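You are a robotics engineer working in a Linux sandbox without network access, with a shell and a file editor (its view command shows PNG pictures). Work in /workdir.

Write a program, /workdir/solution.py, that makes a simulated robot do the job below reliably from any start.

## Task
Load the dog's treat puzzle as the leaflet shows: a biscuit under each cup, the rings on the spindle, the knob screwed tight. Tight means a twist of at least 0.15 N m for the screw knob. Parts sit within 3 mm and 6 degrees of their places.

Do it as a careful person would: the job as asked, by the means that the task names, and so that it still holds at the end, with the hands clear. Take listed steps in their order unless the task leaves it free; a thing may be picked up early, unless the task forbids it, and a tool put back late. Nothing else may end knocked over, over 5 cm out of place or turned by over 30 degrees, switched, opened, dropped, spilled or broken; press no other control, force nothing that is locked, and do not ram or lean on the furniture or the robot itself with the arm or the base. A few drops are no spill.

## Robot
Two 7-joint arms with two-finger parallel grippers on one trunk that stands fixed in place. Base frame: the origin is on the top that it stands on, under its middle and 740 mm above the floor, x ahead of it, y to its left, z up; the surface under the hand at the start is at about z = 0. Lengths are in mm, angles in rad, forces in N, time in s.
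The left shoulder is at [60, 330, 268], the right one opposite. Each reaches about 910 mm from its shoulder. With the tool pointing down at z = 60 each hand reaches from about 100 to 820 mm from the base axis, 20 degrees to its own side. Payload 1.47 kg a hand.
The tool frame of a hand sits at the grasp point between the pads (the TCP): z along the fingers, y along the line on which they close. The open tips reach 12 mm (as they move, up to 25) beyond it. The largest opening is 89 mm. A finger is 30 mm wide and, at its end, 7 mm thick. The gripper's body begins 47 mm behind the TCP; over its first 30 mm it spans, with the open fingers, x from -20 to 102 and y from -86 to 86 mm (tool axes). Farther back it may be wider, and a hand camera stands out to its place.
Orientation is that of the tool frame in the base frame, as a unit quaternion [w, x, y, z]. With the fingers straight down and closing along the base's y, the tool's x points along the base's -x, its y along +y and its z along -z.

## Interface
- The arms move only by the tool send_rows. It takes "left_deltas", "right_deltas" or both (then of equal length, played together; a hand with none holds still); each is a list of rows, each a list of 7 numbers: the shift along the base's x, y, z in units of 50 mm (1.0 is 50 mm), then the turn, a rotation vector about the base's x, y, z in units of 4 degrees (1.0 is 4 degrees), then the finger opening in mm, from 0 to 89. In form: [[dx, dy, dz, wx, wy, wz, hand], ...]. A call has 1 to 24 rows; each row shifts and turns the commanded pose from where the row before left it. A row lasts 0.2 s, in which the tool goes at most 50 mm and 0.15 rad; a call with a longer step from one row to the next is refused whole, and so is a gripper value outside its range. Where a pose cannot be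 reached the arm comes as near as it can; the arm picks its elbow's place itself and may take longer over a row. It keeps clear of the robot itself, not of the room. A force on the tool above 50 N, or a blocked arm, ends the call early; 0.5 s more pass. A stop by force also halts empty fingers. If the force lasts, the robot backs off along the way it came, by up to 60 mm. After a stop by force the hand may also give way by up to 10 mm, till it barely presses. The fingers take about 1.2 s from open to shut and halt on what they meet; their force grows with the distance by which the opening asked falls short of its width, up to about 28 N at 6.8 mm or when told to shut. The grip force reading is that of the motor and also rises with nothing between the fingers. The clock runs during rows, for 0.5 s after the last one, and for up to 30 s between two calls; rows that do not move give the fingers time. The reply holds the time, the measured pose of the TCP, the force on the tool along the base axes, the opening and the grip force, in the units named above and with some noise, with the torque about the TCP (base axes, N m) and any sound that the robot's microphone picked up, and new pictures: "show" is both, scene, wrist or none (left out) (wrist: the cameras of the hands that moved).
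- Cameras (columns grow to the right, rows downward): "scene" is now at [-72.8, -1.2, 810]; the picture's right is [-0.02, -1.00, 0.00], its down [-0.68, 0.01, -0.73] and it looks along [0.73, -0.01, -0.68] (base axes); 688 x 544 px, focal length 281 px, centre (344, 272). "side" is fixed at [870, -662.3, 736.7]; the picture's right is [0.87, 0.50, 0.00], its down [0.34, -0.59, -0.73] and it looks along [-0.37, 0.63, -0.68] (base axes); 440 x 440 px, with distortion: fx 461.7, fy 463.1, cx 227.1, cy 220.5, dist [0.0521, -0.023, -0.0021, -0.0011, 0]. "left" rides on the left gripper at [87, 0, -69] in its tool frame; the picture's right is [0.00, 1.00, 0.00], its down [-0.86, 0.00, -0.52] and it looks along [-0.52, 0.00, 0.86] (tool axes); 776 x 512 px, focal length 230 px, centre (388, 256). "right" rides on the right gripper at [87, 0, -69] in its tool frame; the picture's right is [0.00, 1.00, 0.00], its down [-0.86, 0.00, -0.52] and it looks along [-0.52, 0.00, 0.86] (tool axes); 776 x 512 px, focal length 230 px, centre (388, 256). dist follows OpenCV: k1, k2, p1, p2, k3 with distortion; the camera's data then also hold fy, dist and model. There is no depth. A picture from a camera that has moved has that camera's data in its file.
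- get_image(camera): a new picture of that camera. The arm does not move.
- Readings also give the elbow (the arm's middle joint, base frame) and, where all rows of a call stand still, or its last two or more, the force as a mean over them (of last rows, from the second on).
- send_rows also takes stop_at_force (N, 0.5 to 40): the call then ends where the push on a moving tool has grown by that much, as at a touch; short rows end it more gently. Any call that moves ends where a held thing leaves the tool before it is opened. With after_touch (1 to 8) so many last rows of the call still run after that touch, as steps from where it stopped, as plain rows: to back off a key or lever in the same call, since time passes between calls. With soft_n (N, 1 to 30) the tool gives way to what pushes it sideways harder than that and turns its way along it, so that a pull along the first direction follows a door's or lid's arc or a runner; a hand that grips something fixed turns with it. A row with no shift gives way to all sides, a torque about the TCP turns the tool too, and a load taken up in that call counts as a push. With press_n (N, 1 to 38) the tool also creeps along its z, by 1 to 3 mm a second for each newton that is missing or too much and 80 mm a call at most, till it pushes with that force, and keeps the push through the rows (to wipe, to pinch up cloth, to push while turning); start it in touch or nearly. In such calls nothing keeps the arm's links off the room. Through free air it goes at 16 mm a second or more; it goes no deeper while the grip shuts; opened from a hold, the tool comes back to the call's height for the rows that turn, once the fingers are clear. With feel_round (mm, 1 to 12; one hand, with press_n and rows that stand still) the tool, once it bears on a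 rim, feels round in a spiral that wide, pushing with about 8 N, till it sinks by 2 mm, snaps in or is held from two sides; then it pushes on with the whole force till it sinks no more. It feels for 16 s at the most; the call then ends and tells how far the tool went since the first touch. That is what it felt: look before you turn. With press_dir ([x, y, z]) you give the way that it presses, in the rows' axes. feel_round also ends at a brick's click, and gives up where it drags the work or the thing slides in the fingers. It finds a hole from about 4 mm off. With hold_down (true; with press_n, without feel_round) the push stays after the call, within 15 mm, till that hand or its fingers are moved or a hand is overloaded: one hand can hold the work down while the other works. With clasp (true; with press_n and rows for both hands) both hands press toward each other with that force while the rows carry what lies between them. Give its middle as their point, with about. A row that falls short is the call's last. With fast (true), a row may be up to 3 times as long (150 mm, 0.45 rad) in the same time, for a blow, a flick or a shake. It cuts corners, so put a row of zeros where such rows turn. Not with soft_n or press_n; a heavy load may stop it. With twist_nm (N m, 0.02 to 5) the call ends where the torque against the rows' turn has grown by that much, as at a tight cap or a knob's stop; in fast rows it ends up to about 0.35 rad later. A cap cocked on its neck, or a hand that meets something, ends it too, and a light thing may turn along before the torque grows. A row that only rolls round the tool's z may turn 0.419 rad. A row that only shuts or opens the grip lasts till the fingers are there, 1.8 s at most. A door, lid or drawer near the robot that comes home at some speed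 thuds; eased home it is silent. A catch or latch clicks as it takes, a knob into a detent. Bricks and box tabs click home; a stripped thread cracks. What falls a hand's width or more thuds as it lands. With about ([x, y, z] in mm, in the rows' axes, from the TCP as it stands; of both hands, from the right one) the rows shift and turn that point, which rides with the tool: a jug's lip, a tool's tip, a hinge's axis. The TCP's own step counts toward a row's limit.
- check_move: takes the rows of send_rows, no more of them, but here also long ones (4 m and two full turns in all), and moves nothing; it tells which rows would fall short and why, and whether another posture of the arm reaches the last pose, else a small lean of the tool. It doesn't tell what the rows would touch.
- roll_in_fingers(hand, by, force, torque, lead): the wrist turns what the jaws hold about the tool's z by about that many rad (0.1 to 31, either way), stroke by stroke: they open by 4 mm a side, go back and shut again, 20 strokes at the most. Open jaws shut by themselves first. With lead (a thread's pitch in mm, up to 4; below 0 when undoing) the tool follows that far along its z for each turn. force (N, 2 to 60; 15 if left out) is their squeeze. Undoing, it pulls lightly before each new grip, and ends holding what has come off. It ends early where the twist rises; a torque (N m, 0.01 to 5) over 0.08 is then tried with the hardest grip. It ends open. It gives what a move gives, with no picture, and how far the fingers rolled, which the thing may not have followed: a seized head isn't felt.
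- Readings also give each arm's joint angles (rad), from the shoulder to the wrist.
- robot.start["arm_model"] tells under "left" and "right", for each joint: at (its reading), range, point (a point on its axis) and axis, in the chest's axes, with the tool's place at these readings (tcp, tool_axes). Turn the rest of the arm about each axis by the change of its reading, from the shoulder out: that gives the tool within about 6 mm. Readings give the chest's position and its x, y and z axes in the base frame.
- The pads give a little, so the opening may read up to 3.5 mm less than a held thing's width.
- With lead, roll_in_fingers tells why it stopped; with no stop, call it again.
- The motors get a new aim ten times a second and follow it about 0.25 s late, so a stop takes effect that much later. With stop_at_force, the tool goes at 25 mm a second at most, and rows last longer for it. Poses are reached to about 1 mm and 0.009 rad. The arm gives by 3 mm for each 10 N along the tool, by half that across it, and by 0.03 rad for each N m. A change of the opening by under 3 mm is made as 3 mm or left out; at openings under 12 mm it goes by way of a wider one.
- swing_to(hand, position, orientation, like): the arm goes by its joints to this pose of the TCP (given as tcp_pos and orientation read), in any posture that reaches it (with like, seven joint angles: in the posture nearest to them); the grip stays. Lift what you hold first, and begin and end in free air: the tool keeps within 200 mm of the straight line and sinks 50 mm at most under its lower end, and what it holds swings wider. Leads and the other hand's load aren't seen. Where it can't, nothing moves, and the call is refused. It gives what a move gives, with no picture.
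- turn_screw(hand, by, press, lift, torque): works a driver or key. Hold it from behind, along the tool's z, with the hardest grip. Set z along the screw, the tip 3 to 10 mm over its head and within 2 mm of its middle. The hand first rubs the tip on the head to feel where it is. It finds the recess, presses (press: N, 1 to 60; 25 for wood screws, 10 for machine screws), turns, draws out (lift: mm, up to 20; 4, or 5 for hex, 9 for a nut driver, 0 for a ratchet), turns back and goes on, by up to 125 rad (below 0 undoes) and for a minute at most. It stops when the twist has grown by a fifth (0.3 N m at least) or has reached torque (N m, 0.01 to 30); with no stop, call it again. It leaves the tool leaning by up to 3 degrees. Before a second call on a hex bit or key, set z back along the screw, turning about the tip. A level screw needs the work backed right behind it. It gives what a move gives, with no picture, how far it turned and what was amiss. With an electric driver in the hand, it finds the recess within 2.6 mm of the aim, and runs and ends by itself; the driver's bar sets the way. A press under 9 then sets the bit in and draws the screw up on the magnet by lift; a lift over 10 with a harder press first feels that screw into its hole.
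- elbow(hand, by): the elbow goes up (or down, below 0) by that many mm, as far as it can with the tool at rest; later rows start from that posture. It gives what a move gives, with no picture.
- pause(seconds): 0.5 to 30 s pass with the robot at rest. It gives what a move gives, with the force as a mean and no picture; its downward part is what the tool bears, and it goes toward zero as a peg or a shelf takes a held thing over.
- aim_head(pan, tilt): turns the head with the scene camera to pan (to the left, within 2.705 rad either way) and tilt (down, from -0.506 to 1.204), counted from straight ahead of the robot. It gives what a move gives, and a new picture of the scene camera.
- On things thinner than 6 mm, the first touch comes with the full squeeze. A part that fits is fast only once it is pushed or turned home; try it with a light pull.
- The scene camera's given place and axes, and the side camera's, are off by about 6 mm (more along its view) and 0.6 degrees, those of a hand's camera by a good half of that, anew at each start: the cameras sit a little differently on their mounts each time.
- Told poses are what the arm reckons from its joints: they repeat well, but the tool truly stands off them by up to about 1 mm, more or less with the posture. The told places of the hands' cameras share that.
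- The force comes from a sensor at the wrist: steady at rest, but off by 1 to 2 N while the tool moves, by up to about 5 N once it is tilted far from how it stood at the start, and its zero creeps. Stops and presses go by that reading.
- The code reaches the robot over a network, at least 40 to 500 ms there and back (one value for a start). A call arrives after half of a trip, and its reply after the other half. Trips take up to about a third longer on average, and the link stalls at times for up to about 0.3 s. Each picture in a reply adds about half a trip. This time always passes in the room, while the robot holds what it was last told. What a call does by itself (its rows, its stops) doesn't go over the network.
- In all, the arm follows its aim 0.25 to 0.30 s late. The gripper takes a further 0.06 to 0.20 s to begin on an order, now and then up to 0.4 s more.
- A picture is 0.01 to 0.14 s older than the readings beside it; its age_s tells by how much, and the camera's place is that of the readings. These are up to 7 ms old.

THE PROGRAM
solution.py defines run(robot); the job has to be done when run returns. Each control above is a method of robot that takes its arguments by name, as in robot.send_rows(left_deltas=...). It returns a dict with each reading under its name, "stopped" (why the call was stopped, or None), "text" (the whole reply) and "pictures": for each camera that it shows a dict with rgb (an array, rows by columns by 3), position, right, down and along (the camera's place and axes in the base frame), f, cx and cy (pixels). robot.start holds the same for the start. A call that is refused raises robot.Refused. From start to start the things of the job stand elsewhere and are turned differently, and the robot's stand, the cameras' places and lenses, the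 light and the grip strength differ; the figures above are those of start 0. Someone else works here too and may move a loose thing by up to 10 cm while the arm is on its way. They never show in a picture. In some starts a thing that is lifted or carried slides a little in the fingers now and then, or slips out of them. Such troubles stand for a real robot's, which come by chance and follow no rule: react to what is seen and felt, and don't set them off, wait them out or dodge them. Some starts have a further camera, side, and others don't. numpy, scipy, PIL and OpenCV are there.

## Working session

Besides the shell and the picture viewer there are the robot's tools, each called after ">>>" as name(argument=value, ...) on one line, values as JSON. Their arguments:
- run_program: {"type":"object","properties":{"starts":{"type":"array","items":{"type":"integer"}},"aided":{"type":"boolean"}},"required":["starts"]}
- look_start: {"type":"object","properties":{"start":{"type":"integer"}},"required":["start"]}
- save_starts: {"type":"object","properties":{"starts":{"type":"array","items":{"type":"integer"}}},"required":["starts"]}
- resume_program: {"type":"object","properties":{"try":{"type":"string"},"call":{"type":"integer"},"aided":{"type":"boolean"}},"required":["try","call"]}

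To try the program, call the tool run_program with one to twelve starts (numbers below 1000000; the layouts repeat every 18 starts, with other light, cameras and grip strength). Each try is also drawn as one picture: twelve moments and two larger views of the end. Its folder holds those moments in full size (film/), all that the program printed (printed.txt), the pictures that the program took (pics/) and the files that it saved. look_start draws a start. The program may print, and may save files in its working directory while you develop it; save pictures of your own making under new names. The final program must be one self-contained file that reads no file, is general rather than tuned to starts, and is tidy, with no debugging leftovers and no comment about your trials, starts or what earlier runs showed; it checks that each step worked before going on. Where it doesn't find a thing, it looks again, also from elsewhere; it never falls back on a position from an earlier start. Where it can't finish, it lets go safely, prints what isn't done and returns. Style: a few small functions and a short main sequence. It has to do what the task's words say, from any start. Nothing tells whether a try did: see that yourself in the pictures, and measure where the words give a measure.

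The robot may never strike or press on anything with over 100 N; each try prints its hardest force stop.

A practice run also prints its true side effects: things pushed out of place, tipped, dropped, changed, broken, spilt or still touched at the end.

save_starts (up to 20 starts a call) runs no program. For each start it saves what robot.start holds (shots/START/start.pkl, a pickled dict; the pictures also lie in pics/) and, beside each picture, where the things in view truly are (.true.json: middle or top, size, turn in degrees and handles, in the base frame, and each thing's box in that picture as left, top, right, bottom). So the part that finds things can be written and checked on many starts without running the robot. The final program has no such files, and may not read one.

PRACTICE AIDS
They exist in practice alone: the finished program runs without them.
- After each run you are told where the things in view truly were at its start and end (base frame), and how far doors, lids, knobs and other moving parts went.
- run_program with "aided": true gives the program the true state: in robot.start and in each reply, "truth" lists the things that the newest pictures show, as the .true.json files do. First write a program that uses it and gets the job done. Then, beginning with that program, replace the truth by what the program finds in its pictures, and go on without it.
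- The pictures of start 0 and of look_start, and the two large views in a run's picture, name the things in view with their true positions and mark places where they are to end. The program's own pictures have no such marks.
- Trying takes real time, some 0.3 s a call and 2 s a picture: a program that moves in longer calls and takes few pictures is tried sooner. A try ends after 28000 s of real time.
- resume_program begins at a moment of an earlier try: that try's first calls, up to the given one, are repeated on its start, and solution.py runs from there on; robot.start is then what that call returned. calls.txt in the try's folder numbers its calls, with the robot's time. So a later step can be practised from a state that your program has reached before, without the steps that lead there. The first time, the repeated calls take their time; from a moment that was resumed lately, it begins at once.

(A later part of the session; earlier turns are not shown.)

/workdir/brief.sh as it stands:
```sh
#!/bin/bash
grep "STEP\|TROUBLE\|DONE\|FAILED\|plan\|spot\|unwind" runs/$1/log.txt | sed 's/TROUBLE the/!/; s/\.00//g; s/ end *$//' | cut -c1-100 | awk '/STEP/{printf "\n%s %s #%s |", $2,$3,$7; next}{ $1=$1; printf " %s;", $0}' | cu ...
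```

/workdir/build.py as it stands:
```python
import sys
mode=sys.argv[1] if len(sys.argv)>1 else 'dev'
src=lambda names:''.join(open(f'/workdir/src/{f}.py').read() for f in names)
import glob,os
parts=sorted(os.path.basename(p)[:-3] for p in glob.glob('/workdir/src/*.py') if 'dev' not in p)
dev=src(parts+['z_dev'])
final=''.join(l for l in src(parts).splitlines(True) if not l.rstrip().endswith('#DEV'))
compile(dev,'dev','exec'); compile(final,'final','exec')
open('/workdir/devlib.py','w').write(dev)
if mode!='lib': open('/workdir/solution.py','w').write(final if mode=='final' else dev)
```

View /workdir/view/a.png

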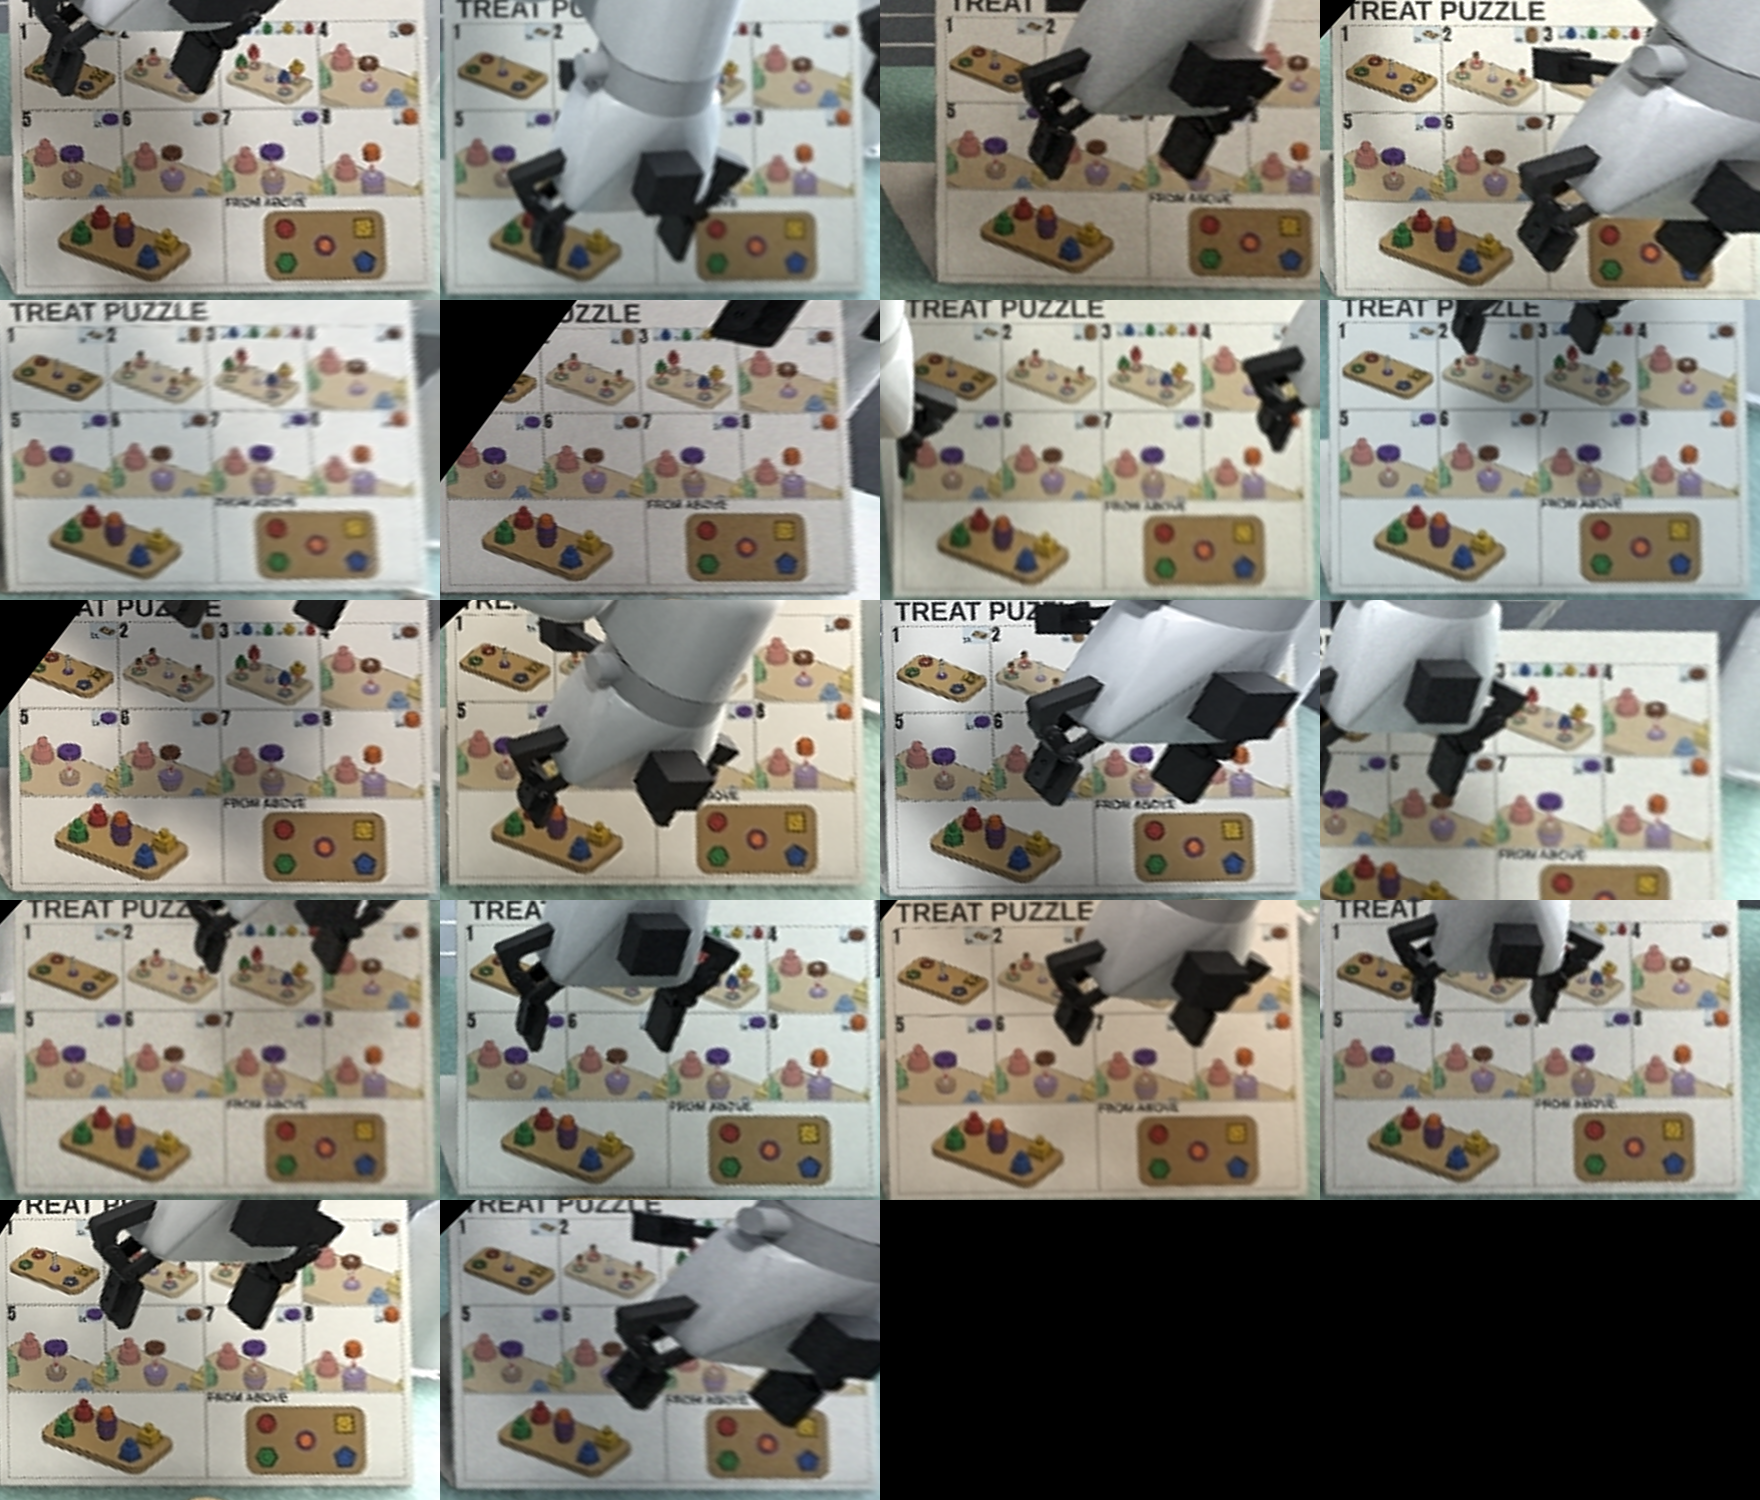

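```bash
cd /workdir && python3 build.py && cp solution.py sol_027.py
```

```text
(no output)
```

>>> run_program(starts=[100,101,102,103,104,105,106,107,108,109,110,111])

```text
start 100: the program ran to its end; ended at 981 s after 425 calls; force stops 0; side effects: none; picture: runs/027_start100/film.png
truly, at the start (base frame, mm): puzzle board middle [425.0, -61.0, 46.0], turned 95.0 degrees; marrow biscuit middle [512.0, -430.0, 14.0], turned 91.0 degrees; red puzzle cup middle [450.0, 174.0, 28.0], turned 90.0 degrees; marrow biscuit middle [511.0, -380.0, 14.0], turned 91.0 degrees; yellow puzzle cup middle [450.0, 239.0, 28.0], turned 110.0 degrees; marrow biscuit middle [510.0, -330.0, 14.0], turned 91.0 degrees; green puzzle cup middle [450.0, 304.0, 28.0], turned 75.0 degrees; marrow biscuit middle [510.0, -280.0, 14.0], turned 91.0 degrees; blue puzzle cup middle [448.0, 368.0, 28.0], turned 115.0 degrees; ring biscuit middle [439.0, -396.0, 10.0], turned 91.0 degrees; chew ring middle [526.0, 184.0, 10.0], turned 90.0 degrees; ring biscuit middle [438.0, -316.0, 10.0], turned 91.0 degrees; chew ring middle [526.0, 266.0, 10.0], turned 90.0 degrees; screw knob middle [526.0, 352.0, 18.0], turned 90.0 degrees; treat tray middle [471.0, -355.0, 7.0], turned 91.0 degrees; leaflet middle [212.0, -34.0, 133.0], turned 89.0 degrees
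truly, at the end (base frame, mm): puzzle board middle [424.0, -61.0, 46.0], turned 95.0 degrees; marrow biscuit middle [375.0, 34.0, 31.0], turned -175.0 degrees; red puzzle cup middle [391.0, -162.0, 45.0], turned 79.0 degrees; marrow biscuit middle [474.0, -154.0, 31.0], turned 171.0 degrees; yellow puzzle cup middle [375.0, 33.0, 45.0], turned 95.0 degrees; marrow biscuit middle [458.0, 41.0, 31.0], turned 125.0 degrees; green puzzle cup middle [474.0, -155.0, 45.0], turned 36.0 degrees; marrow biscuit middle [390.0, -162.0, 31.0], turned 66.0 degrees; blue puzzle cup middle [456.0, 40.0, 45.0], turned 95.0 degrees; ring biscuit middle [425.0, -61.0, 33.0], turned 125.0 degrees; chew ring middle [424.0, -60.0, 45.0], turned 85.0 degrees; ring biscuit middle [424.0, -61.0, 57.0], turned 125.0 degrees; chew ring middle [424.0, -62.0, 69.0], turned 49.0 degrees; screw knob middle [424.0, -61.0, 89.0], turned 39.0 degrees; treat tray middle [471.0, -355.0, 7.0], turned 91.0 degrees; parts tray middle [490.0, 272.0, 7.0], turned 90.0 degrees
The puzzle is loaded and its knob is tight.

start 101: the program ran to its end; ended at 1029 s after 457 calls; force stops 0; side effects: none; picture: runs/027_start101/film.png
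truly, at the start (base frame, mm): puzzle board middle [488.0, -106.0, 46.0], turned 83.0 degrees; marrow biscuit middle [585.0, -482.0, 14.0], turned 94.0 degrees; red puzzle cup middle [501.0, 127.0, 28.0], turned 91.0 degrees; marrow biscuit middle [582.0, -432.0, 14.0], turned 94.0 degrees; yellow puzzle cup middle [499.0, 192.0, 28.0], turned 111.0 degrees; marrow biscuit middle [578.0, -382.0, 14.0], turned 94.0 degrees; green puzzle cup middle [498.0, 257.0, 28.0], turned 76.0 degrees; marrow biscuit middle [575.0, -332.0, 14.0], turned 94.0 degrees; blue puzzle cup middle [494.0, 321.0, 28.0], turned 116.0 degrees; ring biscuit middle [511.0, -452.0, 10.0], turned 94.0 degrees; chew ring middle [592.0, 130.0, 10.0], turned 15.0 degrees; ring biscuit middle [505.0, -372.0, 10.0], turned 94.0 degrees; chew ring middle [574.0, 221.0, 10.0], turned 91.0 degrees; screw knob middle [572.0, 307.0, 18.0], turned 91.0 degrees; leaflet middle [269.0, -126.0, 133.0], turned 89.0 degrees; treat tray middle [540.0, -410.0, 7.0], turned 94.0 degrees
truly, at the end (base frame, mm): puzzle board middle [485.0, -106.0, 46.0], turned 83.0 degrees; marrow biscuit middle [456.0, -4.0, 31.0], turned 136.0 degrees; red puzzle cup middle [432.0, -199.0, 45.0], turned 70.0 degrees; marrow biscuit middle [432.0, -199.0, 31.0], turned 162.0 degrees; yellow puzzle cup middle [455.0, -4.0, 45.0], turned 83.0 degrees; marrow biscuit middle [538.0, -14.0, 31.0], turned 132.0 degrees; green puzzle cup middle [516.0, -208.0, 45.0], turned 24.0 degrees; marrow biscuit middle [516.0, -209.0, 31.0], turned 102.0 degrees; blue puzzle cup middle [536.0, -14.0, 45.0], turned 83.0 degrees; ring biscuit middle [484.0, -106.0, 57.0], turned 132.0 degrees; chew ring middle [486.0, -106.0, 45.0], turned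 77.0 degrees; ring biscuit middle [485.0, -107.0, 33.0], turned -163.0 degrees; chew ring middle [485.0, -106.0, 69.0], turned 53.0 degrees; screw knob middle [485.0, -106.0, 89.0], turned 29.0 degrees; treat tray middle [540.0, -410.0, 7.0], turned 94.0 degrees; parts tray middle [538.0, 226.0, 7.0], turned 91.0 degrees
Trying again, as the marrow biscuit does not go in.
The puzzle is loaded and its knob is tight.

start 102: the program ran to its end; ended at 1176 s after 463 calls; force stops 0; side effects: none; picture: runs/027_start102/film.png
truly, at the start (base frame, mm): puzzle board middle [543.0, -84.0, 46.0], turned 21.0 degrees; marrow biscuit middle [593.0, -481.0, 14.0], turned 79.0 degrees; red puzzle cup middle [511.0, 125.0, 28.0], turned 91.0 degrees; marrow biscuit middle [603.0, -432.0, 14.0], turned 79.0 degrees; yellow puzzle cup middle [510.0, 190.0, 28.0], turned 111.0 degrees; marrow biscuit middle [612.0, -383.0, 14.0], turned 79.0 degrees; green puzzle cup middle [510.0, 255.0, 28.0], turned 76.0 degrees; marrow biscuit middle [622.0, -334.0, 14.0], turned 79.0 degrees; blue puzzle cup middle [507.0, 319.0, 28.0], turned 116.0 degrees; ring biscuit middle [529.0, -433.0, 10.0], turned 79.0 degrees; chew ring middle [587.0, 136.0, 10.0], turned 91.0 degrees; ring biscuit middle [544.0, -355.0, 10.0], turned 79.0 degrees; chew ring middle [586.0, 218.0, 10.0], turned 91.0 degrees; screw knob middle [585.0, 304.0, 18.0], turned 91.0 degrees; leaflet middle [253.0, -143.0, 133.0], turned 91.0 degrees; treat tray middle [568.0, -400.0, 7.0], turned 79.0 degrees
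truly, at the end (base frame, mm): puzzle board middle [542.0, -84.0, 46.0], turned 21.0 degrees; marrow biscuit middle [465.0, -159.0, 31.0], turned 115.0 degrees; red puzzle cup middle [435.0, -81.0, 45.0], turned 83.0 degrees; marrow biscuit middle [618.0, -10.0, 31.0], turned 70.0 degrees; yellow puzzle cup middle [618.0, -10.0, 45.0], turned 112.0 degrees; marrow biscuit middle [649.0, -89.0, 31.0], turned 115.0 degrees; green puzzle cup middle [466.0, -159.0, 45.0], turned 21.0 degrees; marrow biscuit middle [436.0, -81.0, 31.0], turned 70.0 degrees; blue puzzle cup middle [647.0, -89.0, 45.0], turned 93.0 degrees; ring biscuit middle [543.0, -84.0, 33.0], turned 119.0 degrees; chew ring middle [542.0, -84.0, 45.0], turned 97.0 degrees; ring biscuit middle [542.0, -84.0, 57.0], turned 115.0 degrees; chew ring middle [541.0, -85.0, 69.0], turned 53.0 degrees; screw knob middle [542.0, -84.0, 89.0], turned 36.0 degrees; treat tray middle [568.0, -399.0, 7.0], turned 79.0 degrees; parts tray middle [550.0, 224.0, 7.0], turned 91.0 degrees
Trying again, as the ring biscuit is not where it was.
The puzzle is loaded and its knob is tight.

start 103: the program ran to its end; ended at 1012 s after 450 calls; force stops 0; side effects: none; picture: runs/027_start103/film.png
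truly, at the start (base frame, mm): puzzle board middle [457.0, -99.0, 46.0], turned -1.0 degrees; marrow biscuit middle [558.0, -411.0, 14.0], turned 87.0 degrees; red puzzle cup middle [567.0, 86.0, 24.0], turned -37.0 degrees; marrow biscuit middle [560.0, -361.0, 14.0], turned 87.0 degrees; yellow puzzle cup middle [450.0, 239.0, 28.0], turned 110.0 degrees; marrow biscuit middle [562.0, -311.0, 14.0], turned 87.0 degrees; green puzzle cup middle [450.0, 304.0, 28.0], turned 75.0 degrees; marrow biscuit middle [564.0, -261.0, 14.0], turned 87.0 degrees; blue puzzle cup middle [448.0, 368.0, 28.0], turned 115.0 degrees; ring biscuit middle [487.0, -373.0, 10.0], turned 87.0 degrees; chew ring middle [526.0, 184.0, 10.0], turned 90.0 degrees; ring biscuit middle [491.0, -293.0, 10.0], turned 87.0 degrees; chew ring middle [526.0, 266.0, 10.0], turned 90.0 degrees; screw knob middle [526.0, 352.0, 18.0], turned 90.0 degrees; leaflet middle [190.0, -50.0, 133.0], turned 90.0 degrees; treat tray middle [521.0, -334.0, 7.0], turned 87.0 degrees
truly, at the end (base frame, mm): puzzle board middle [456.0, -98.0, 46.0], turned -3.0 degrees; marrow biscuit middle [355.0, -136.0, 31.0], turned -166.0 degrees; red puzzle cup middle [360.0, -52.0, 45.0], turned -69.0 degrees; marrow biscuit middle [552.0, -145.0, 31.0], turned 115.0 degrees; yellow puzzle cup middle [556.0, -61.0, 45.0], turned 87.0 degrees; marrow biscuit middle [360.0, -52.0, 31.0], turned 130.0 degrees; green puzzle cup middle [356.0, -135.0, 45.0], turned -3.0 degrees; marrow biscuit middle [556.0, -61.0, 31.0], turned 115.0 degrees; blue puzzle cup middle [550.0, -144.0, 45.0], turned 69.0 degrees; ring biscuit middle [456.0, -99.0, 33.0], turned 114.0 degrees; chew ring middle [456.0, -99.0, 69.0], turned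 87.0 degrees; ring biscuit middle [456.0, -98.0, 57.0], turned 114.0 degrees; chew ring middle [456.0, -98.0, 45.0], turned 42.0 degrees; screw knob middle [456.0, -98.0, 89.0], turned 31.0 degrees; treat tray middle [521.0, -334.0, 7.0], turned 87.0 degrees; parts tray middle [490.0, 272.0, 7.0], turned 90.0 degrees
Trying again, as the marrow biscuit is not where it was.
The puzzle is loaded and its knob is tight.

start 104: the program ran to its end; ended at 1000 s after 454 calls; force stops 0; side effects: none; picture: runs/027_start104/film.png
truly, at the start (base frame, mm): puzzle board middle [546.0, -105.0, 46.0], turned -13.0 degrees; marrow biscuit middle [592.0, -464.0, 14.0], turned 109.0 degrees; red puzzle cup middle [500.0, 124.0, 28.0], turned 90.0 degrees; marrow biscuit middle [576.0, -416.0, 14.0], turned 109.0 degrees; yellow puzzle cup middle [500.0, 189.0, 28.0], turned 110.0 degrees; marrow biscuit middle [560.0, -369.0, 14.0], turned 109.0 degrees; green puzzle cup middle [500.0, 254.0, 28.0], turned 75.0 degrees; marrow biscuit middle [544.0, -322.0, 14.0], turned 109.0 degrees; blue puzzle cup middle [498.0, 318.0, 28.0], turned 115.0 degrees; ring biscuit middle [513.0, -454.0, 10.0], turned 109.0 degrees; chew ring middle [576.0, 134.0, 10.0], turned 90.0 degrees; ring biscuit middle [487.0, -378.0, 10.0], turned 109.0 degrees; chew ring middle [576.0, 216.0, 10.0], turned 90.0 degrees; screw knob middle [576.0, 302.0, 18.0], turned 90.0 degrees; leaflet middle [256.0, -140.0, 133.0], turned 91.0 degrees; treat tray middle [530.0, -405.0, 7.0], turned 109.0 degrees
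truly, at the end (base frame, mm): puzzle board middle [545.0, -106.0, 46.0], turned -13.0 degrees; marrow biscuit middle [632.0, -168.0, 31.0], turned 156.0 degrees; red puzzle cup middle [458.0, -43.0, 45.0], turned 93.0 degrees; marrow biscuit middle [439.0, -126.0, 31.0], turned 171.0 degrees; yellow puzzle cup middle [649.0, -87.0, 45.0], turned 77.0 degrees; marrow biscuit middle [650.0, -87.0, 31.0], turned 156.0 degrees; green puzzle cup middle [440.0, -126.0, 45.0], turned 47.0 degrees; marrow biscuit middle [458.0, -44.0, 31.0], turned 171.0 degrees; blue puzzle cup middle [630.0, -168.0, 45.0], turned 60.0 degrees; ring biscuit middle [546.0, -106.0, 57.0], turned 141.0 degrees; chew ring middle [544.0, -107.0, 69.0], turned 93.0 degrees; ring biscuit middle [546.0, -105.0, 33.0], turned 141.0 degrees; chew ring middle [545.0, -107.0, 45.0], turned 48.0 degrees; screw knob middle [545.0, -106.0, 89.0], turned 30.0 degrees; treat tray middle [530.0, -405.0, 7.0], turned 109.0 degrees; parts tray middle [540.0, 222.0, 7.0], turned 90.0 degrees
The puzzle is loaded and its knob is tight.

start 105: the program ran to its end; ended at 1133 s after 432 calls; force stops 0; side effects: none; picture: runs/027_start105/film.png
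truly, at the start (base frame, mm): puzzle board middle [525.0, -42.0, 46.0], turned 83.0 degrees; marrow biscuit middle [579.0, -419.0, 14.0], turned 107.0 degrees; red puzzle cup middle [494.0, 175.0, 28.0], turned 90.0 degrees; marrow biscuit middle [564.0, -371.0, 14.0], turned 107.0 degrees; yellow puzzle cup middle [493.0, 240.0, 28.0], turned 110.0 degrees; marrow biscuit middle [550.0, -323.0, 14.0], turned 107.0 degrees; green puzzle cup middle [493.0, 305.0, 28.0], turned 75.0 degrees; marrow biscuit middle [536.0, -275.0, 14.0], turned 107.0 degrees; blue puzzle cup middle [491.0, 369.0, 28.0], turned 115.0 degrees; ring biscuit middle [500.0, -406.0, 10.0], turned 107.0 degrees; chew ring middle [570.0, 185.0, 10.0], turned 90.0 degrees; ring biscuit middle [477.0, -329.0, 10.0], turned 107.0 degrees; chew ring middle [569.0, 267.0, 10.0], turned 90.0 degrees; screw knob middle [569.0, 353.0, 18.0], turned 90.0 degrees; leaflet middle [244.0, -128.0, 133.0], turned 93.0 degrees; treat tray middle [519.0, -358.0, 7.0], turned 107.0 degrees
truly, at the end (base frame, mm): puzzle board middle [525.0, -42.0, 46.0], turned 83.0 degrees; marrow biscuit middle [578.0, 50.0, 31.0], turned 144.0 degrees; red puzzle cup middle [472.0, -135.0, 45.0], turned 83.0 degrees; marrow biscuit middle [495.0, 60.0, 31.0], turned -170.0 degrees; yellow puzzle cup middle [495.0, 59.0, 45.0], turned 84.0 degrees; marrow biscuit middle [471.0, -135.0, 31.0], turned 159.0 degrees; green puzzle cup middle [555.0, -145.0, 45.0], turned 24.0 degrees; marrow biscuit middle [556.0, -144.0, 31.0], turned 119.0 degrees; blue puzzle cup middle [576.0, 50.0, 45.0], turned 84.0 degrees; ring biscuit middle [525.0, -42.0, 33.0], turned 142.0 degrees; chew ring middle [525.0, -43.0, 45.0],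 turned 84.0 degrees; ring biscuit middle [525.0, -42.0, 57.0], turned 131.0 degrees; chew ring middle [525.0, -43.0, 69.0], turned 56.0 degrees; screw knob middle [525.0, -42.0, 89.0], turned 30.0 degrees; treat tray middle [519.0, -358.0, 7.0], turned 107.0 degrees; parts tray middle [533.0, 273.0, 7.0], turned 90.0 degrees
The puzzle is loaded and its knob is tight.

start 106: the program ran to its end; ended at 955 s after 420 calls; force stops 0; side effects: none; picture: runs/027_start106/film.png
truly, at the start (base frame, mm): puzzle board middle [477.0, -57.0, 46.0], turned 34.0 degrees; marrow biscuit middle [577.0, -428.0, 14.0], turned 93.0 degrees; red puzzle cup middle [450.0, 174.0, 28.0], turned 90.0 degrees; marrow biscuit middle [574.0, -379.0, 14.0], turned 93.0 degrees; yellow puzzle cup middle [450.0, 239.0, 28.0], turned 110.0 degrees; marrow biscuit middle [571.0, -329.0, 14.0], turned 93.0 degrees; green puzzle cup middle [450.0, 304.0, 28.0], turned 75.0 degrees; marrow biscuit middle [568.0, -279.0, 14.0], turned 93.0 degrees; blue puzzle cup middle [448.0, 368.0, 28.0], turned 115.0 degrees; ring biscuit middle [503.0, -398.0, 10.0], turned 93.0 degrees; chew ring middle [526.0, 184.0, 10.0], turned 90.0 degrees; ring biscuit middle [498.0, -318.0, 10.0], turned 93.0 degrees; chew ring middle [526.0, 266.0, 10.0], turned 90.0 degrees; screw knob middle [526.0, 352.0, 18.0], turned 90.0 degrees; treat tray middle [533.0, -356.0, 7.0], turned 93.0 degrees; leaflet middle [190.0, -50.0, 133.0], turned 90.0 degrees
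truly, at the end (base frame, mm): puzzle board middle [476.0, -58.0, 46.0], turned 34.0 degrees; marrow biscuit middle [534.0, 33.0, 31.0], turned 173.0 degrees; red puzzle cup middle [371.0, -78.0, 45.0], turned 79.0 degrees; marrow biscuit middle [582.0, -37.0, 31.0], turned 128.0 degrees; yellow puzzle cup middle [533.0, 32.0, 45.0], turned 125.0 degrees; marrow biscuit middle [419.0, -148.0, 31.0], turned 173.0 degrees; green puzzle cup middle [419.0, -148.0, 45.0], turned 34.0 degrees; marrow biscuit middle [372.0, -78.0, 31.0], turned 128.0 degrees; blue puzzle cup middle [579.0, -38.0, 45.0], turned 106.0 degrees; ring biscuit middle [477.0, -57.0, 33.0], turned 128.0 degrees; chew ring middle [477.0, -58.0, 69.0], turned 94.0 degrees; ring biscuit middle [477.0, -57.0, 57.0], turned 127.0 degrees; chew ring middle [477.0, -58.0, 45.0], turned 49.0 degrees; screw knob middle [476.0, -58.0, 89.0], turned 36.0 degrees; treat tray middle [533.0, -356.0, 7.0], turned 93.0 degrees; parts tray middle [490.0, 272.0, 7.0], turned 90.0 degrees
The puzzle is loaded and its knob is tight.

start 107: the program ran to its end; ended at 969 s after 418 calls; force stops 0; side effects: none; picture: runs/027_start107/film.png
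truly, at the start (base frame, mm): puzzle board middle [549.0, -65.0, 46.0], turned 0.0 degrees; marrow biscuit middle [567.0, -465.0, 14.0], turned 68.0 degrees; red puzzle cup middle [489.0, 50.0, 24.0], turned 64.0 degrees; marrow biscuit middle [586.0, -419.0, 14.0], turned 68.0 degrees; yellow puzzle cup middle [500.0, 189.0, 28.0], turned 110.0 degrees; marrow biscuit middle [605.0, -373.0, 14.0], turned 68.0 degrees; green puzzle cup middle [500.0, 254.0, 28.0], turned 75.0 degrees; marrow biscuit middle [624.0, -326.0, 14.0], turned 68.0 degrees; blue puzzle cup middle [498.0, 318.0, 28.0], turned 115.0 degrees; ring biscuit middle [514.0, -405.0, 10.0], turned 68.0 degrees; chew ring middle [576.0, 134.0, 10.0], turned 90.0 degrees; ring biscuit middle [544.0, -331.0, 10.0], turned 68.0 degrees; chew ring middle [576.0, 216.0, 10.0], turned 90.0 degrees; screw knob middle [576.0, 302.0, 18.0], turned 90.0 degrees; leaflet middle [246.0, -132.0, 133.0], turned 99.0 degrees; parts tray middle [540.0, 222.0, 7.0], turned 90.0 degrees
truly, at the end (base frame, mm): puzzle board middle [548.0, -66.0, 46.0], turned 0.0 degrees; marrow biscuit middle [647.0, -24.0, 31.0], turned 112.0 degrees; red puzzle cup middle [451.0, -25.0, 45.0], turned 94.0 degrees; marrow biscuit middle [450.0, -109.0, 31.0], turned 68.0 degrees; yellow puzzle cup middle [646.0, -24.0, 45.0], turned 90.0 degrees; marrow biscuit middle [646.0, -109.0, 31.0], turned 98.0 degrees; green puzzle cup middle [451.0, -107.0, 45.0], turned 60.0 degrees; marrow biscuit middle [451.0, -23.0, 31.0], turned 82.0 degrees; blue puzzle cup middle [644.0, -107.0, 45.0], turned 71.0 degrees; ring biscuit middle [550.0, -67.0, 33.0], turned 112.0 degrees; chew ring middle [549.0, -66.0, 45.0], turned 90.0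 degrees; ring biscuit middle [549.0, -66.0, 57.0], turned 97.0 degrees; chew ring middle [549.0, -66.0, 69.0], turned 59.0 degrees; screw knob middle [548.0, -66.0, 89.0], turned 33.0 degrees; treat tray middle [559.0, -381.0, 7.0], turned 68.0 degrees; parts tray middle [540.0, 222.0, 7.0], turned 90.0 degrees
The puzzle is loaded and its knob is tight.

start 108: the program ran to its end; ended at 1155 s after 456 calls; force stops 0; side effects: none; picture: runs/027_start108/film.png
truly, at the start (base frame, mm): puzzle board middle [493.0, -83.0, 46.0], turned 173.0 degrees; marrow biscuit middle [560.0, -416.0, 14.0], turned 107.0 degrees; red puzzle cup middle [476.0, 158.0, 28.0], turned 119.0 degrees; marrow biscuit middle [545.0, -369.0, 14.0], turned 107.0 degrees; yellow puzzle cup middle [471.0, 241.0, 28.0], turned 115.0 degrees; marrow biscuit middle [531.0, -321.0, 14.0], turned 107.0 degrees; green puzzle cup middle [466.0, 306.0, 28.0], turned 80.0 degrees; marrow biscuit middle [516.0, -273.0, 14.0], turned 107.0 degrees; blue puzzle cup middle [458.0, 369.0, 28.0], turned 120.0 degrees; ring biscuit middle [481.0, -404.0, 10.0], turned 107.0 degrees; chew ring middle [552.0, 172.0, 10.0], turned -18.0 degrees; ring biscuit middle [457.0, -328.0, 10.0], turned 107.0 degrees; chew ring middle [545.0, 275.0, 10.0], turned 95.0 degrees; screw knob middle [537.0, 360.0, 18.0], turned 95.0 degrees; leaflet middle [219.0, -17.0, 133.0], turned 89.0 degrees; treat tray middle [500.0, -356.0, 7.0], turned 107.0 degrees
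truly, at the end (base frame, mm): puzzle board middle [483.0, -80.0, 46.0], turned 173.0 degrees; marrow biscuit middle [381.0, -110.0, 31.0], turned 131.0 degrees; red puzzle cup middle [576.0, -134.0, 45.0], turned 83.0 degrees; marrow biscuit middle [576.0, -133.0, 31.0], turned 161.0 degrees; yellow puzzle cup middle [381.0, -110.0, 45.0], turned 83.0 degrees; marrow biscuit middle [392.0, -27.0, 31.0], turned 145.0 degrees; green puzzle cup middle [586.0, -51.0, 45.0], turned 53.0 degrees; marrow biscuit middle [586.0, -51.0, 31.0], turned 116.0 degrees; blue puzzle cup middle [389.0, -28.0, 45.0], turned 101.0 degrees; ring biscuit middle [484.0, -81.0, 33.0], turned 145.0 degrees; chew ring middle [484.0, -80.0, 45.0], turned 20.0 degrees; ring biscuit middle [484.0, -80.0, 57.0], turned 131.0 degrees; chew ring middle [483.0, -81.0, 69.0], turned 58.0 degrees; screw knob middle [483.0, -80.0, 89.0], turned 27.0 degrees; treat tray middle [500.0, -356.0, 7.0], turned 107.0 degrees; parts tray middle [508.0, 277.0, 7.0], turned 95.0 degrees
The puzzle is loaded and its knob is tight.

start 109: the program ran to its end; ended at 1105 s after 451 calls; force stops 0; side effects: none; picture: runs/027_start109/film.png
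truly, at the start (base frame, mm): puzzle board middle [483.0, -11.0, 46.0], turned -165.0 degrees; marrow biscuit middle [487.0, -419.0, 14.0], turned 75.0 degrees; red puzzle cup middle [450.0, 174.0, 28.0], turned 90.0 degrees; marrow biscuit middle [500.0, -371.0, 14.0], turned 75.0 degrees; yellow puzzle cup middle [450.0, 239.0, 28.0], turned 110.0 degrees; marrow biscuit middle [513.0, -322.0, 14.0], turned 75.0 degrees; green puzzle cup middle [450.0, 304.0, 28.0], turned 75.0 degrees; marrow biscuit middle [526.0, -274.0, 14.0], turned 75.0 degrees; blue puzzle cup middle [448.0, 368.0, 28.0], turned 115.0 degrees; ring biscuit middle [427.0, -366.0, 10.0], turned 75.0 degrees; chew ring middle [530.0, 168.0, 10.0], turned 163.0 degrees; ring biscuit middle [448.0, -289.0, 10.0], turned 75.0 degrees; chew ring middle [526.0, 266.0, 10.0], turned 90.0 degrees; screw knob middle [526.0, 352.0, 18.0], turned 90.0 degrees; leaflet middle [189.0, -7.0, 133.0], turned 86.0 degrees; treat tray middle [468.0, -336.0, 7.0], turned 75.0 degrees
truly, at the end (base frame, mm): puzzle board middle [483.0, -10.0, 46.0], turned -165.0 degrees; marrow biscuit middle [377.0, 5.0, 31.0], turned 135.0 degrees; red puzzle cup middle [588.0, -26.0, 45.0], turned 90.0 degrees; marrow biscuit middle [567.0, 55.0, 31.0], turned 75.0 degrees; yellow puzzle cup middle [399.0, -76.0, 45.0], turned 105.0 degrees; marrow biscuit middle [398.0, -76.0, 31.0], turned 75.0 degrees; green puzzle cup middle [567.0, 55.0, 45.0], turned 75.0 degrees; marrow biscuit middle [588.0, -26.0, 31.0], turned 45.0 degrees; blue puzzle cup middle [375.0, 7.0, 45.0], turned 51.0 degrees; ring biscuit middle [483.0, -10.0, 33.0], turned 120.0 degrees; chew ring middle [483.0, -11.0, 45.0], turned 178.0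 degrees; ring biscuit middle [482.0, -10.0, 57.0], turned 106.0 degrees; chew ring middle [482.0, -10.0, 69.0], turned 60.0 degrees; screw knob middle [483.0, -10.0, 89.0], turned 35.0 degrees; treat tray middle [468.0, -336.0, 7.0], turned 75.0 degrees; parts tray middle [490.0, 272.0, 7.0], turned 90.0 degrees
Trying again, as the marrow biscuit is not where it was.
The puzzle is loaded and its knob is tight.

start 110: the program ran to its end; ended at 1048 s after 414 calls; force stops 0; side effects: none; picture: runs/027_start110/film.png
truly, at the start (base frame, mm): puzzle board middle [458.0, -55.0, 46.0], turned 96.0 degrees; marrow biscuit middle [497.0, -429.0, 14.0], turned 92.0 degrees; red puzzle cup middle [450.0, 174.0, 28.0], turned 90.0 degrees; marrow biscuit middle [495.0, -379.0, 14.0], turned 92.0 degrees; yellow puzzle cup middle [450.0, 239.0, 28.0], turned 110.0 degrees; marrow biscuit middle [493.0, -329.0, 14.0], turned 92.0 degrees; green puzzle cup middle [450.0, 304.0, 28.0], turned 75.0 degrees; marrow biscuit middle [491.0, -279.0, 14.0], turned 92.0 degrees; blue puzzle cup middle [448.0, 368.0, 28.0], turned 115.0 degrees; ring biscuit middle [423.0, -397.0, 10.0], turned 92.0 degrees; chew ring middle [526.0, 184.0, 10.0], turned 90.0 degrees; ring biscuit middle [420.0, -317.0, 10.0], turned 92.0 degrees; chew ring middle [526.0, 266.0, 10.0], turned 90.0 degrees; screw knob middle [526.0, 352.0, 18.0], turned 90.0 degrees; parts tray middle [490.0, 272.0, 7.0], turned 90.0 degrees; leaflet middle [190.0, 3.0, 133.0], turned 89.0 degrees
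truly, at the end (base frame, mm): puzzle board middle [458.0, -55.0, 46.0], turned 96.0 degrees; marrow biscuit middle [427.0, -157.0, 31.0], turned 158.0 degrees; red puzzle cup middle [428.0, -157.0, 45.0], turned 81.0 degrees; marrow biscuit middle [408.0, 39.0, 31.0], turned -172.0 degrees; yellow puzzle cup middle [407.0, 38.0, 45.0], turned 96.0 degrees; marrow biscuit middle [511.0, -148.0, 31.0], turned 113.0 degrees; green puzzle cup middle [511.0, -148.0, 45.0], turned 36.0 degrees; marrow biscuit middle [490.0, 47.0, 31.0], turned 128.0 degrees; blue puzzle cup middle [488.0, 47.0, 45.0], turned 96.0 degrees; ring biscuit middle [459.0, -54.0, 33.0], turned 129.0 degrees; chew ring middle [459.0, -55.0, 45.0], turned 82.0 degrees; ring biscuit middle [459.0, -54.0, 57.0], turned 128.0 degrees; chew ring middle [458.0, -55.0, 69.0], turned 51.0 degrees; screw knob middle [458.0, -55.0, 89.0], turned 30.0 degrees; treat tray middle [454.0, -356.0, 7.0], turned 92.0 degrees; parts tray middle [490.0, 272.0, 7.0], turned 90.0 degrees
The puzzle is loaded and its knob is tight.

start 111: the program ran to its end; ended at 1199 s after 523 calls; force stops 0; side effects: none; picture: runs/027_start111/film.png
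truly, at the start (base frame, mm): puzzle board middle [480.0, -24.0, 46.0], turned -160.0 degrees; marrow biscuit middle [472.0, -426.0, 14.0], turned 74.0 degrees; red puzzle cup middle [432.0, 157.0, 28.0], turned -169.0 degrees; marrow biscuit middle [486.0, -378.0, 14.0], turned 74.0 degrees; yellow puzzle cup middle [437.0, 241.0, 28.0], turned 106.0 degrees; marrow biscuit middle [501.0, -330.0, 14.0], turned 74.0 degrees; green puzzle cup middle [442.0, 306.0, 28.0], turned 71.0 degrees; marrow biscuit middle [515.0, -282.0, 14.0], turned 74.0 degrees; blue puzzle cup middle [444.0, 370.0, 28.0], turned 111.0 degrees; ring biscuit middle [413.0, -372.0, 10.0], turned 74.0 degrees; chew ring middle [519.0, 160.0, 10.0], turned 131.0 degrees; ring biscuit middle [436.0, -295.0, 10.0], turned 74.0 degrees; chew ring middle [515.0, 263.0, 10.0], turned 86.0 degrees; screw knob middle [521.0, 349.0, 18.0], turned 86.0 degrees; treat tray middle [455.0, -343.0, 7.0], turned 74.0 degrees; leaflet middle [192.0, -65.0, 133.0], turned 91.0 degrees
truly, at the end (base frame, mm): puzzle board middle [479.0, -25.0, 46.0], turned -160.0 degrees; marrow biscuit middle [557.0, 50.0, 31.0], turned 124.0 degrees; red puzzle cup middle [585.0, -30.0, 45.0], turned -178.0 degrees; marrow biscuit middle [586.0, -29.0, 31.0], turned 64.0 degrees; yellow puzzle cup middle [402.0, -98.0, 45.0], turned 110.0 degrees; marrow biscuit middle [401.0, -97.0, 31.0], turned 79.0 degrees; green puzzle cup middle [555.0, 49.0, 45.0], turned 20.0 degrees; marrow biscuit middle [372.0, -19.0, 31.0], turned 137.0 degrees; blue puzzle cup middle [370.0, -19.0, 45.0], turned 56.0 degrees; ring biscuit middle [479.0, -25.0, 57.0], turned 120.0 degrees; chew ring middle [479.0, -24.0, 69.0], turned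 147.0 degrees; ring biscuit middle [479.0, -25.0, 33.0], turned 107.0 degrees; chew ring middle [479.0, -25.0, 45.0], turned 43.0 degrees; screw knob middle [479.0, -25.0, 89.0], turned 34.0 degrees; treat tray middle [455.0, -343.0, 7.0], turned 74.0 degrees; parts tray middle [479.0, 271.0, 7.0], turned 86.0 degrees
Trying again, as the marrow biscuit is not where it was.
Trying again, as the marrow biscuit is not where it was.
Trying again, as the marrow biscuit is not where it was.
The puzzle is loaded and its knob is tight.
```

```bash
cd /workdir && for s in 100 101 102 103 104 105 106 107 108 109 110 111; do echo "$s: twist $(grep '  twist' runs/027_start$s/log.txt | awk '{printf "%s ",$2}') | felt $(grep -c felt runs/027_start$s/log.txt) relook $(grep -c relook runs/027_start$s/log.txt) minpre $(grep '  pre ' runs/027_start$s/log.txt | sed 's/.*like //' | sort -n | head -4 | tr '\n' ' ')"; done; echo; grep -v "roll\|tray\|squeeze\|cand\|calib" runs/027_start111/log.txt | cut -c1-170 | head -70
```

```text
100: twist 0.28  | felt 1 relook 0 minpre 0.62  0.66  0.68  0.70  
101: twist -0.04 0.03 0.30  | felt 0 relook 0 minpre 0.63  0.69  0.71  0.72  
102: twist 0.27  | felt 1 relook 0 minpre 0.00  0.62  0.68  0.69  
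103: twist 0.21  | felt 0 relook 0 minpre 0.00  0.60  0.64  0.64  
104: twist 0.13 -0.02 0.10 0.40  | felt 1 relook 1 minpre 0.62  0.63  0.65  0.65  
105: twist 0.40  | felt 1 relook 0 minpre 0.65  0.66  0.66  0.67  
106: twist 0.35  | felt 0 relook 0 minpre 0.67  0.68  0.69  0.69  
107: twist 0.11 0.20 0.16 0.36  | felt 0 relook 0 minpre 0.62  0.65  0.65  0.67  
108: twist 0.20 0.13 0.22  | felt 3 relook 1 minpre 0.53  0.61  0.63  0.66  
109: twist 0.23  | felt 1 relook 0 minpre 0.00  0.60  0.65  0.68  
110: twist 0.10 0.14 0.08 0.10 0.12 0.06 0.06 0.04 0.19 0.25  | felt 1 relook 0 minpre 0.64  0.67  0.70  0.71  
111: twist 0.13 0.06 0.12 0.12 0.01 0.14 0.15 0.06 0.06 0.03 0.07 0.23  | felt 1 relook 0 minpre 0.00  0.19  0.21  0.62  

STEP marrow biscuit (-98 42 20.60) 0 t 80.50 j1 (-0.17 0.69)
   locate (v11 v12) marrow biscuit [486.67 -378.75 13.93] moved [0.29 0.14 -0.01] tilt 0.64 like 0.77 
  plan 0.32 right [215.00 0.00] (0.00 14.00 0.00) gap 14.12 end 
  pre v13 [486.51 -378.63 3.08] [-0.17 0.12 -0.76] like 0.75 
  grip 19.60 5.50 [-0.68 0.00 35.22] (0.00 0.50 0.40)
   held v14 [0.01 -0.34 0.52] [-0.06 0.02 -0.00] like 0.38 0.38 w 19.60 5.00 
   board v14 [480.26 -24.58 -0.09] [-0.03 0.05 -0.05] like 0.73
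   off [1.00 1.03 -14.59] [-0.32 -0.17 -0.00]
   held v15 [0.01 -0.33 0.45] [-0.06 0.04 -0.00] like 0.35 0.35 w 19.60 5.30 
   board v15 [480.33 -24.48 0.04] [-0.01 0.06 -0.01] like 0.74
   off [0.31 0.03 0.22] [0.20 0.29 -0.00]
   stop stopped in row 10 (right hand): the force on the tool changed by as much as was asked; the [587.29 -29.40 55.83] (0.10 0.50 0.70)
  insert gap 0.08 [0.01 -0.27 -0.08] (0.10 0.50 0.70) 19.60 5.40
   board v16 [480.13 -24.75 0.14] [-0.15 -0.05 0.06] like 0.78
   locate (v16 v17) marrow biscuit [587.19 -29.37 31.56] moved [0.59 0.60 0.71] tilt 1.15 like 0.67 
  check [0.59 0.60 0.71] 1.15
STEP marrow biscuit (98 42 20.60) 0 t 127.30 j1 (-0.17 0.94)
   locate (v18 v19) marrow biscuit [500.94 -330.75 14.27] moved [0.57 0.12 0.68] tilt 0.53 like 0.78 
  plan 0.26 right [215.00 0.00] (0.00 14.00 0.00) gap 14.80 end 
  pre v20 [500.88 -330.70 3.60] [-0.08 0.05 -0.63] like 0.72 
  grip 19.60 5.70 [-0.40 -0.00 36.66] (-0.20 0.70 0.30)
   held v21 [0.00 -0.27 0.23] [-0.02 -0.42 -0.00] like 0.48 0.48 w 19.60 5.70 
   board v21 [480.29 -24.77 -0.37] [-0.06 0.02 -0.05] like 0.79
   off [0.62 0.22 -13.29] [-0.05 -0.22 0.00]
   held v22 [0.00 -0.29 0.40] [-0.03 -0.20 -0.00] like 0.43 0.43 w 19.60 5.10 
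   board v22 [480.38 -24.73 -0.48] [-0.03 0.02 0.01] like 0.78
   off [0.21 -0.14 -0.56] [-0.04 0.28 -0.00]
   stop stopped in row 11 (right hand): the force on the tool changed by as much as was asked; the [403.21 -97.46 57.11] (-0.10 0.60 0.70)
  insert gap 0.26 [0.11 -0.44 -0.26] (-0.10 0.60 0.70) 19.60 5.30
   board v23 [480.10 -25.08 -0.56] [-0.15 0.11 0.05] like 0.76
   locate (v23 v24) marrow biscuit [402.85 -97.72 31.24] moved [-0.04 0.75 0.86] tilt 1.41 like 0.65 
  check [-0.04 0.75 0.86] 1.41
STEP marrow biscuit (-98 -42 20.60) 0 t 172.90 j1 (-0.17 1.18)
   locate (v25 v26) marrow biscuit [472.43 -426.69 14.23] moved [0.46 0.25 0.36] tilt 0.84 like 0.77 
  plan 0.10 right [165.00 0.00] (0.00 14.00 0.00) gap 17.65 end 
  pre v27 [472.41 -426.71 3.61] [-0.05 -0.01 -0.54] like 0.70 
  grip 19.60 5.60 [-0.31 0.00 34.36] (0.30 0.70 0.50)
   held v28 [0.00 -0.30 0.50] [-0.01 -0.01 -0.00] like 0.41 0.41 w 19.60 5.60 
   board v28 [480.30 -24.75 0.16] [-0.03 -0.02 0.02] like 0.80
   off [1.07 0.62 -22.97] [0.39 -0.20 -0.00]
   held v29 [0.00 -0.24 0.44] [0.01 -0.12 0.00] like 0.39 0.39 w 19.60 5.40 
   board v29 [480.36 -24.51 0.07] [-0.07 -0.01 -0.07] like 0.85
   off [-0.15 -0.14 0.31] [-0.10 -0.20 0.00]
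   stop stopped in row 10 (right hand): the force on the tool changed by as much as was asked; the [558.32 49.62 55.24] (-0.20 0.80 0.80)
  insert gap 0.29 [-0.55 -0.64 -0.29] (-0.20 0.80 0.80) 19.60 5.90
   board v30 [480.27 -24.79 0.05] [-0.03 -0.01 -0.01] like 0.73
   locate (v30 v31) marrow biscuit [558.70 49.64 31.19] moved [1.10 1.02 0.57] tilt 0.19 like 0.68 
  check [1.10 1.02 0.57] 0.19
STEP marrow biscuit (98 -42 20.60) 0 t 221.50 j1 (-0.17 0.99)
   locate (v32 v33) marrow biscuit [514.85 -282.73 13.60] moved [0.12 0.01 0.04] tilt 0.71 like 0.77 
  plan 0.13 right [175.00 0.00] (0.00 14.00 0.00) gap 15.76 end 
  pre v34 [514.87 -282.72 3.52] [-0.00 -0.00 0.00] like 0.00 
TROUBLE the marrow biscuit is not where it was [515.27 -282.43 65.11]
   board v35 [480.11 -25.00 -0.03] [-0.14 0.04 0.11] like 0.74
   locate (v35 v36) marrow biscuit [373.79 -20.49 30.31] moved [0.15 -0.75 -0.31] tilt 4.17 like 0.00 
   locate (v35 v36 v37 v38) marrow biscuit [374.14 -20.02 30.09] moved [0.50 -0.27 -0.54] tilt 3.79 like 0.00 
STEP marrow biscuit (98 -42 20.60) 1 t 254.30 j1 (-0.17 0.76)
   locate (v39 v40) marrow biscuit [513.86 -283.00 13.95] moved [-1.01 -0.28 0.43] tilt 0.28 like 0.00 
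   locate (v39 v40 v41 v42) marrow biscuit [515.28 -283.18 13.31] moved [0.41 -0.46 -0.21] tilt 0.20 like 0.00 
   locate (v44 v45) marrow biscuit [422.19 -365.69 9.84] moved [-7.87 8.77 -7.11] tilt 94.29 like 0.45 
   locate (v44 v45 v46 v47) marrow biscuit [424.98 -372.34 11.16] moved [-5.09 2.12 -5.79] tilt 99.11 like 0.49 
  plan 6.03 right [-178.22 -24.00] (-10.00 14.00 0.00) gap 18.27 end 48.00
  pre v48 [414.95 -372.58 12.28] [-0.16 0.07 -0.47] like 0.19 
TROUBLE the marrow biscuit is not where it was [425.80 -372.28 57.37]
   board v49 [480.17 -25.09 -0.22] [-0.20 0.09 -0.03] like 0.73
   locate (v49 v50) marrow biscuit [371.00 -12.52 25.00] moved [-2.72 7.22 -5.52] tilt 0.75 like 0.00 
   locate (v49 v50 v51 v52) marrow biscuit [374.48 -19.28 31.21] moved [0.75 0.46 0.69] tilt 4.95 like 0.00 
STEP marrow biscuit (98 -42 20.60) 2 t 318.80 j1 (-0.17 0.74)
   locate (v53 v54) marrow biscuit [425.24 -372.64 9.81] moved [0.26 -0.30 -1.35] tilt 105.27 like 0.49 
   locate (v53 v54 v55 v56) marrow biscuit [422.66 -372.67 4.91] moved [-2.32 -0.33 -6.25] tilt 118.33 like 0.47 
```

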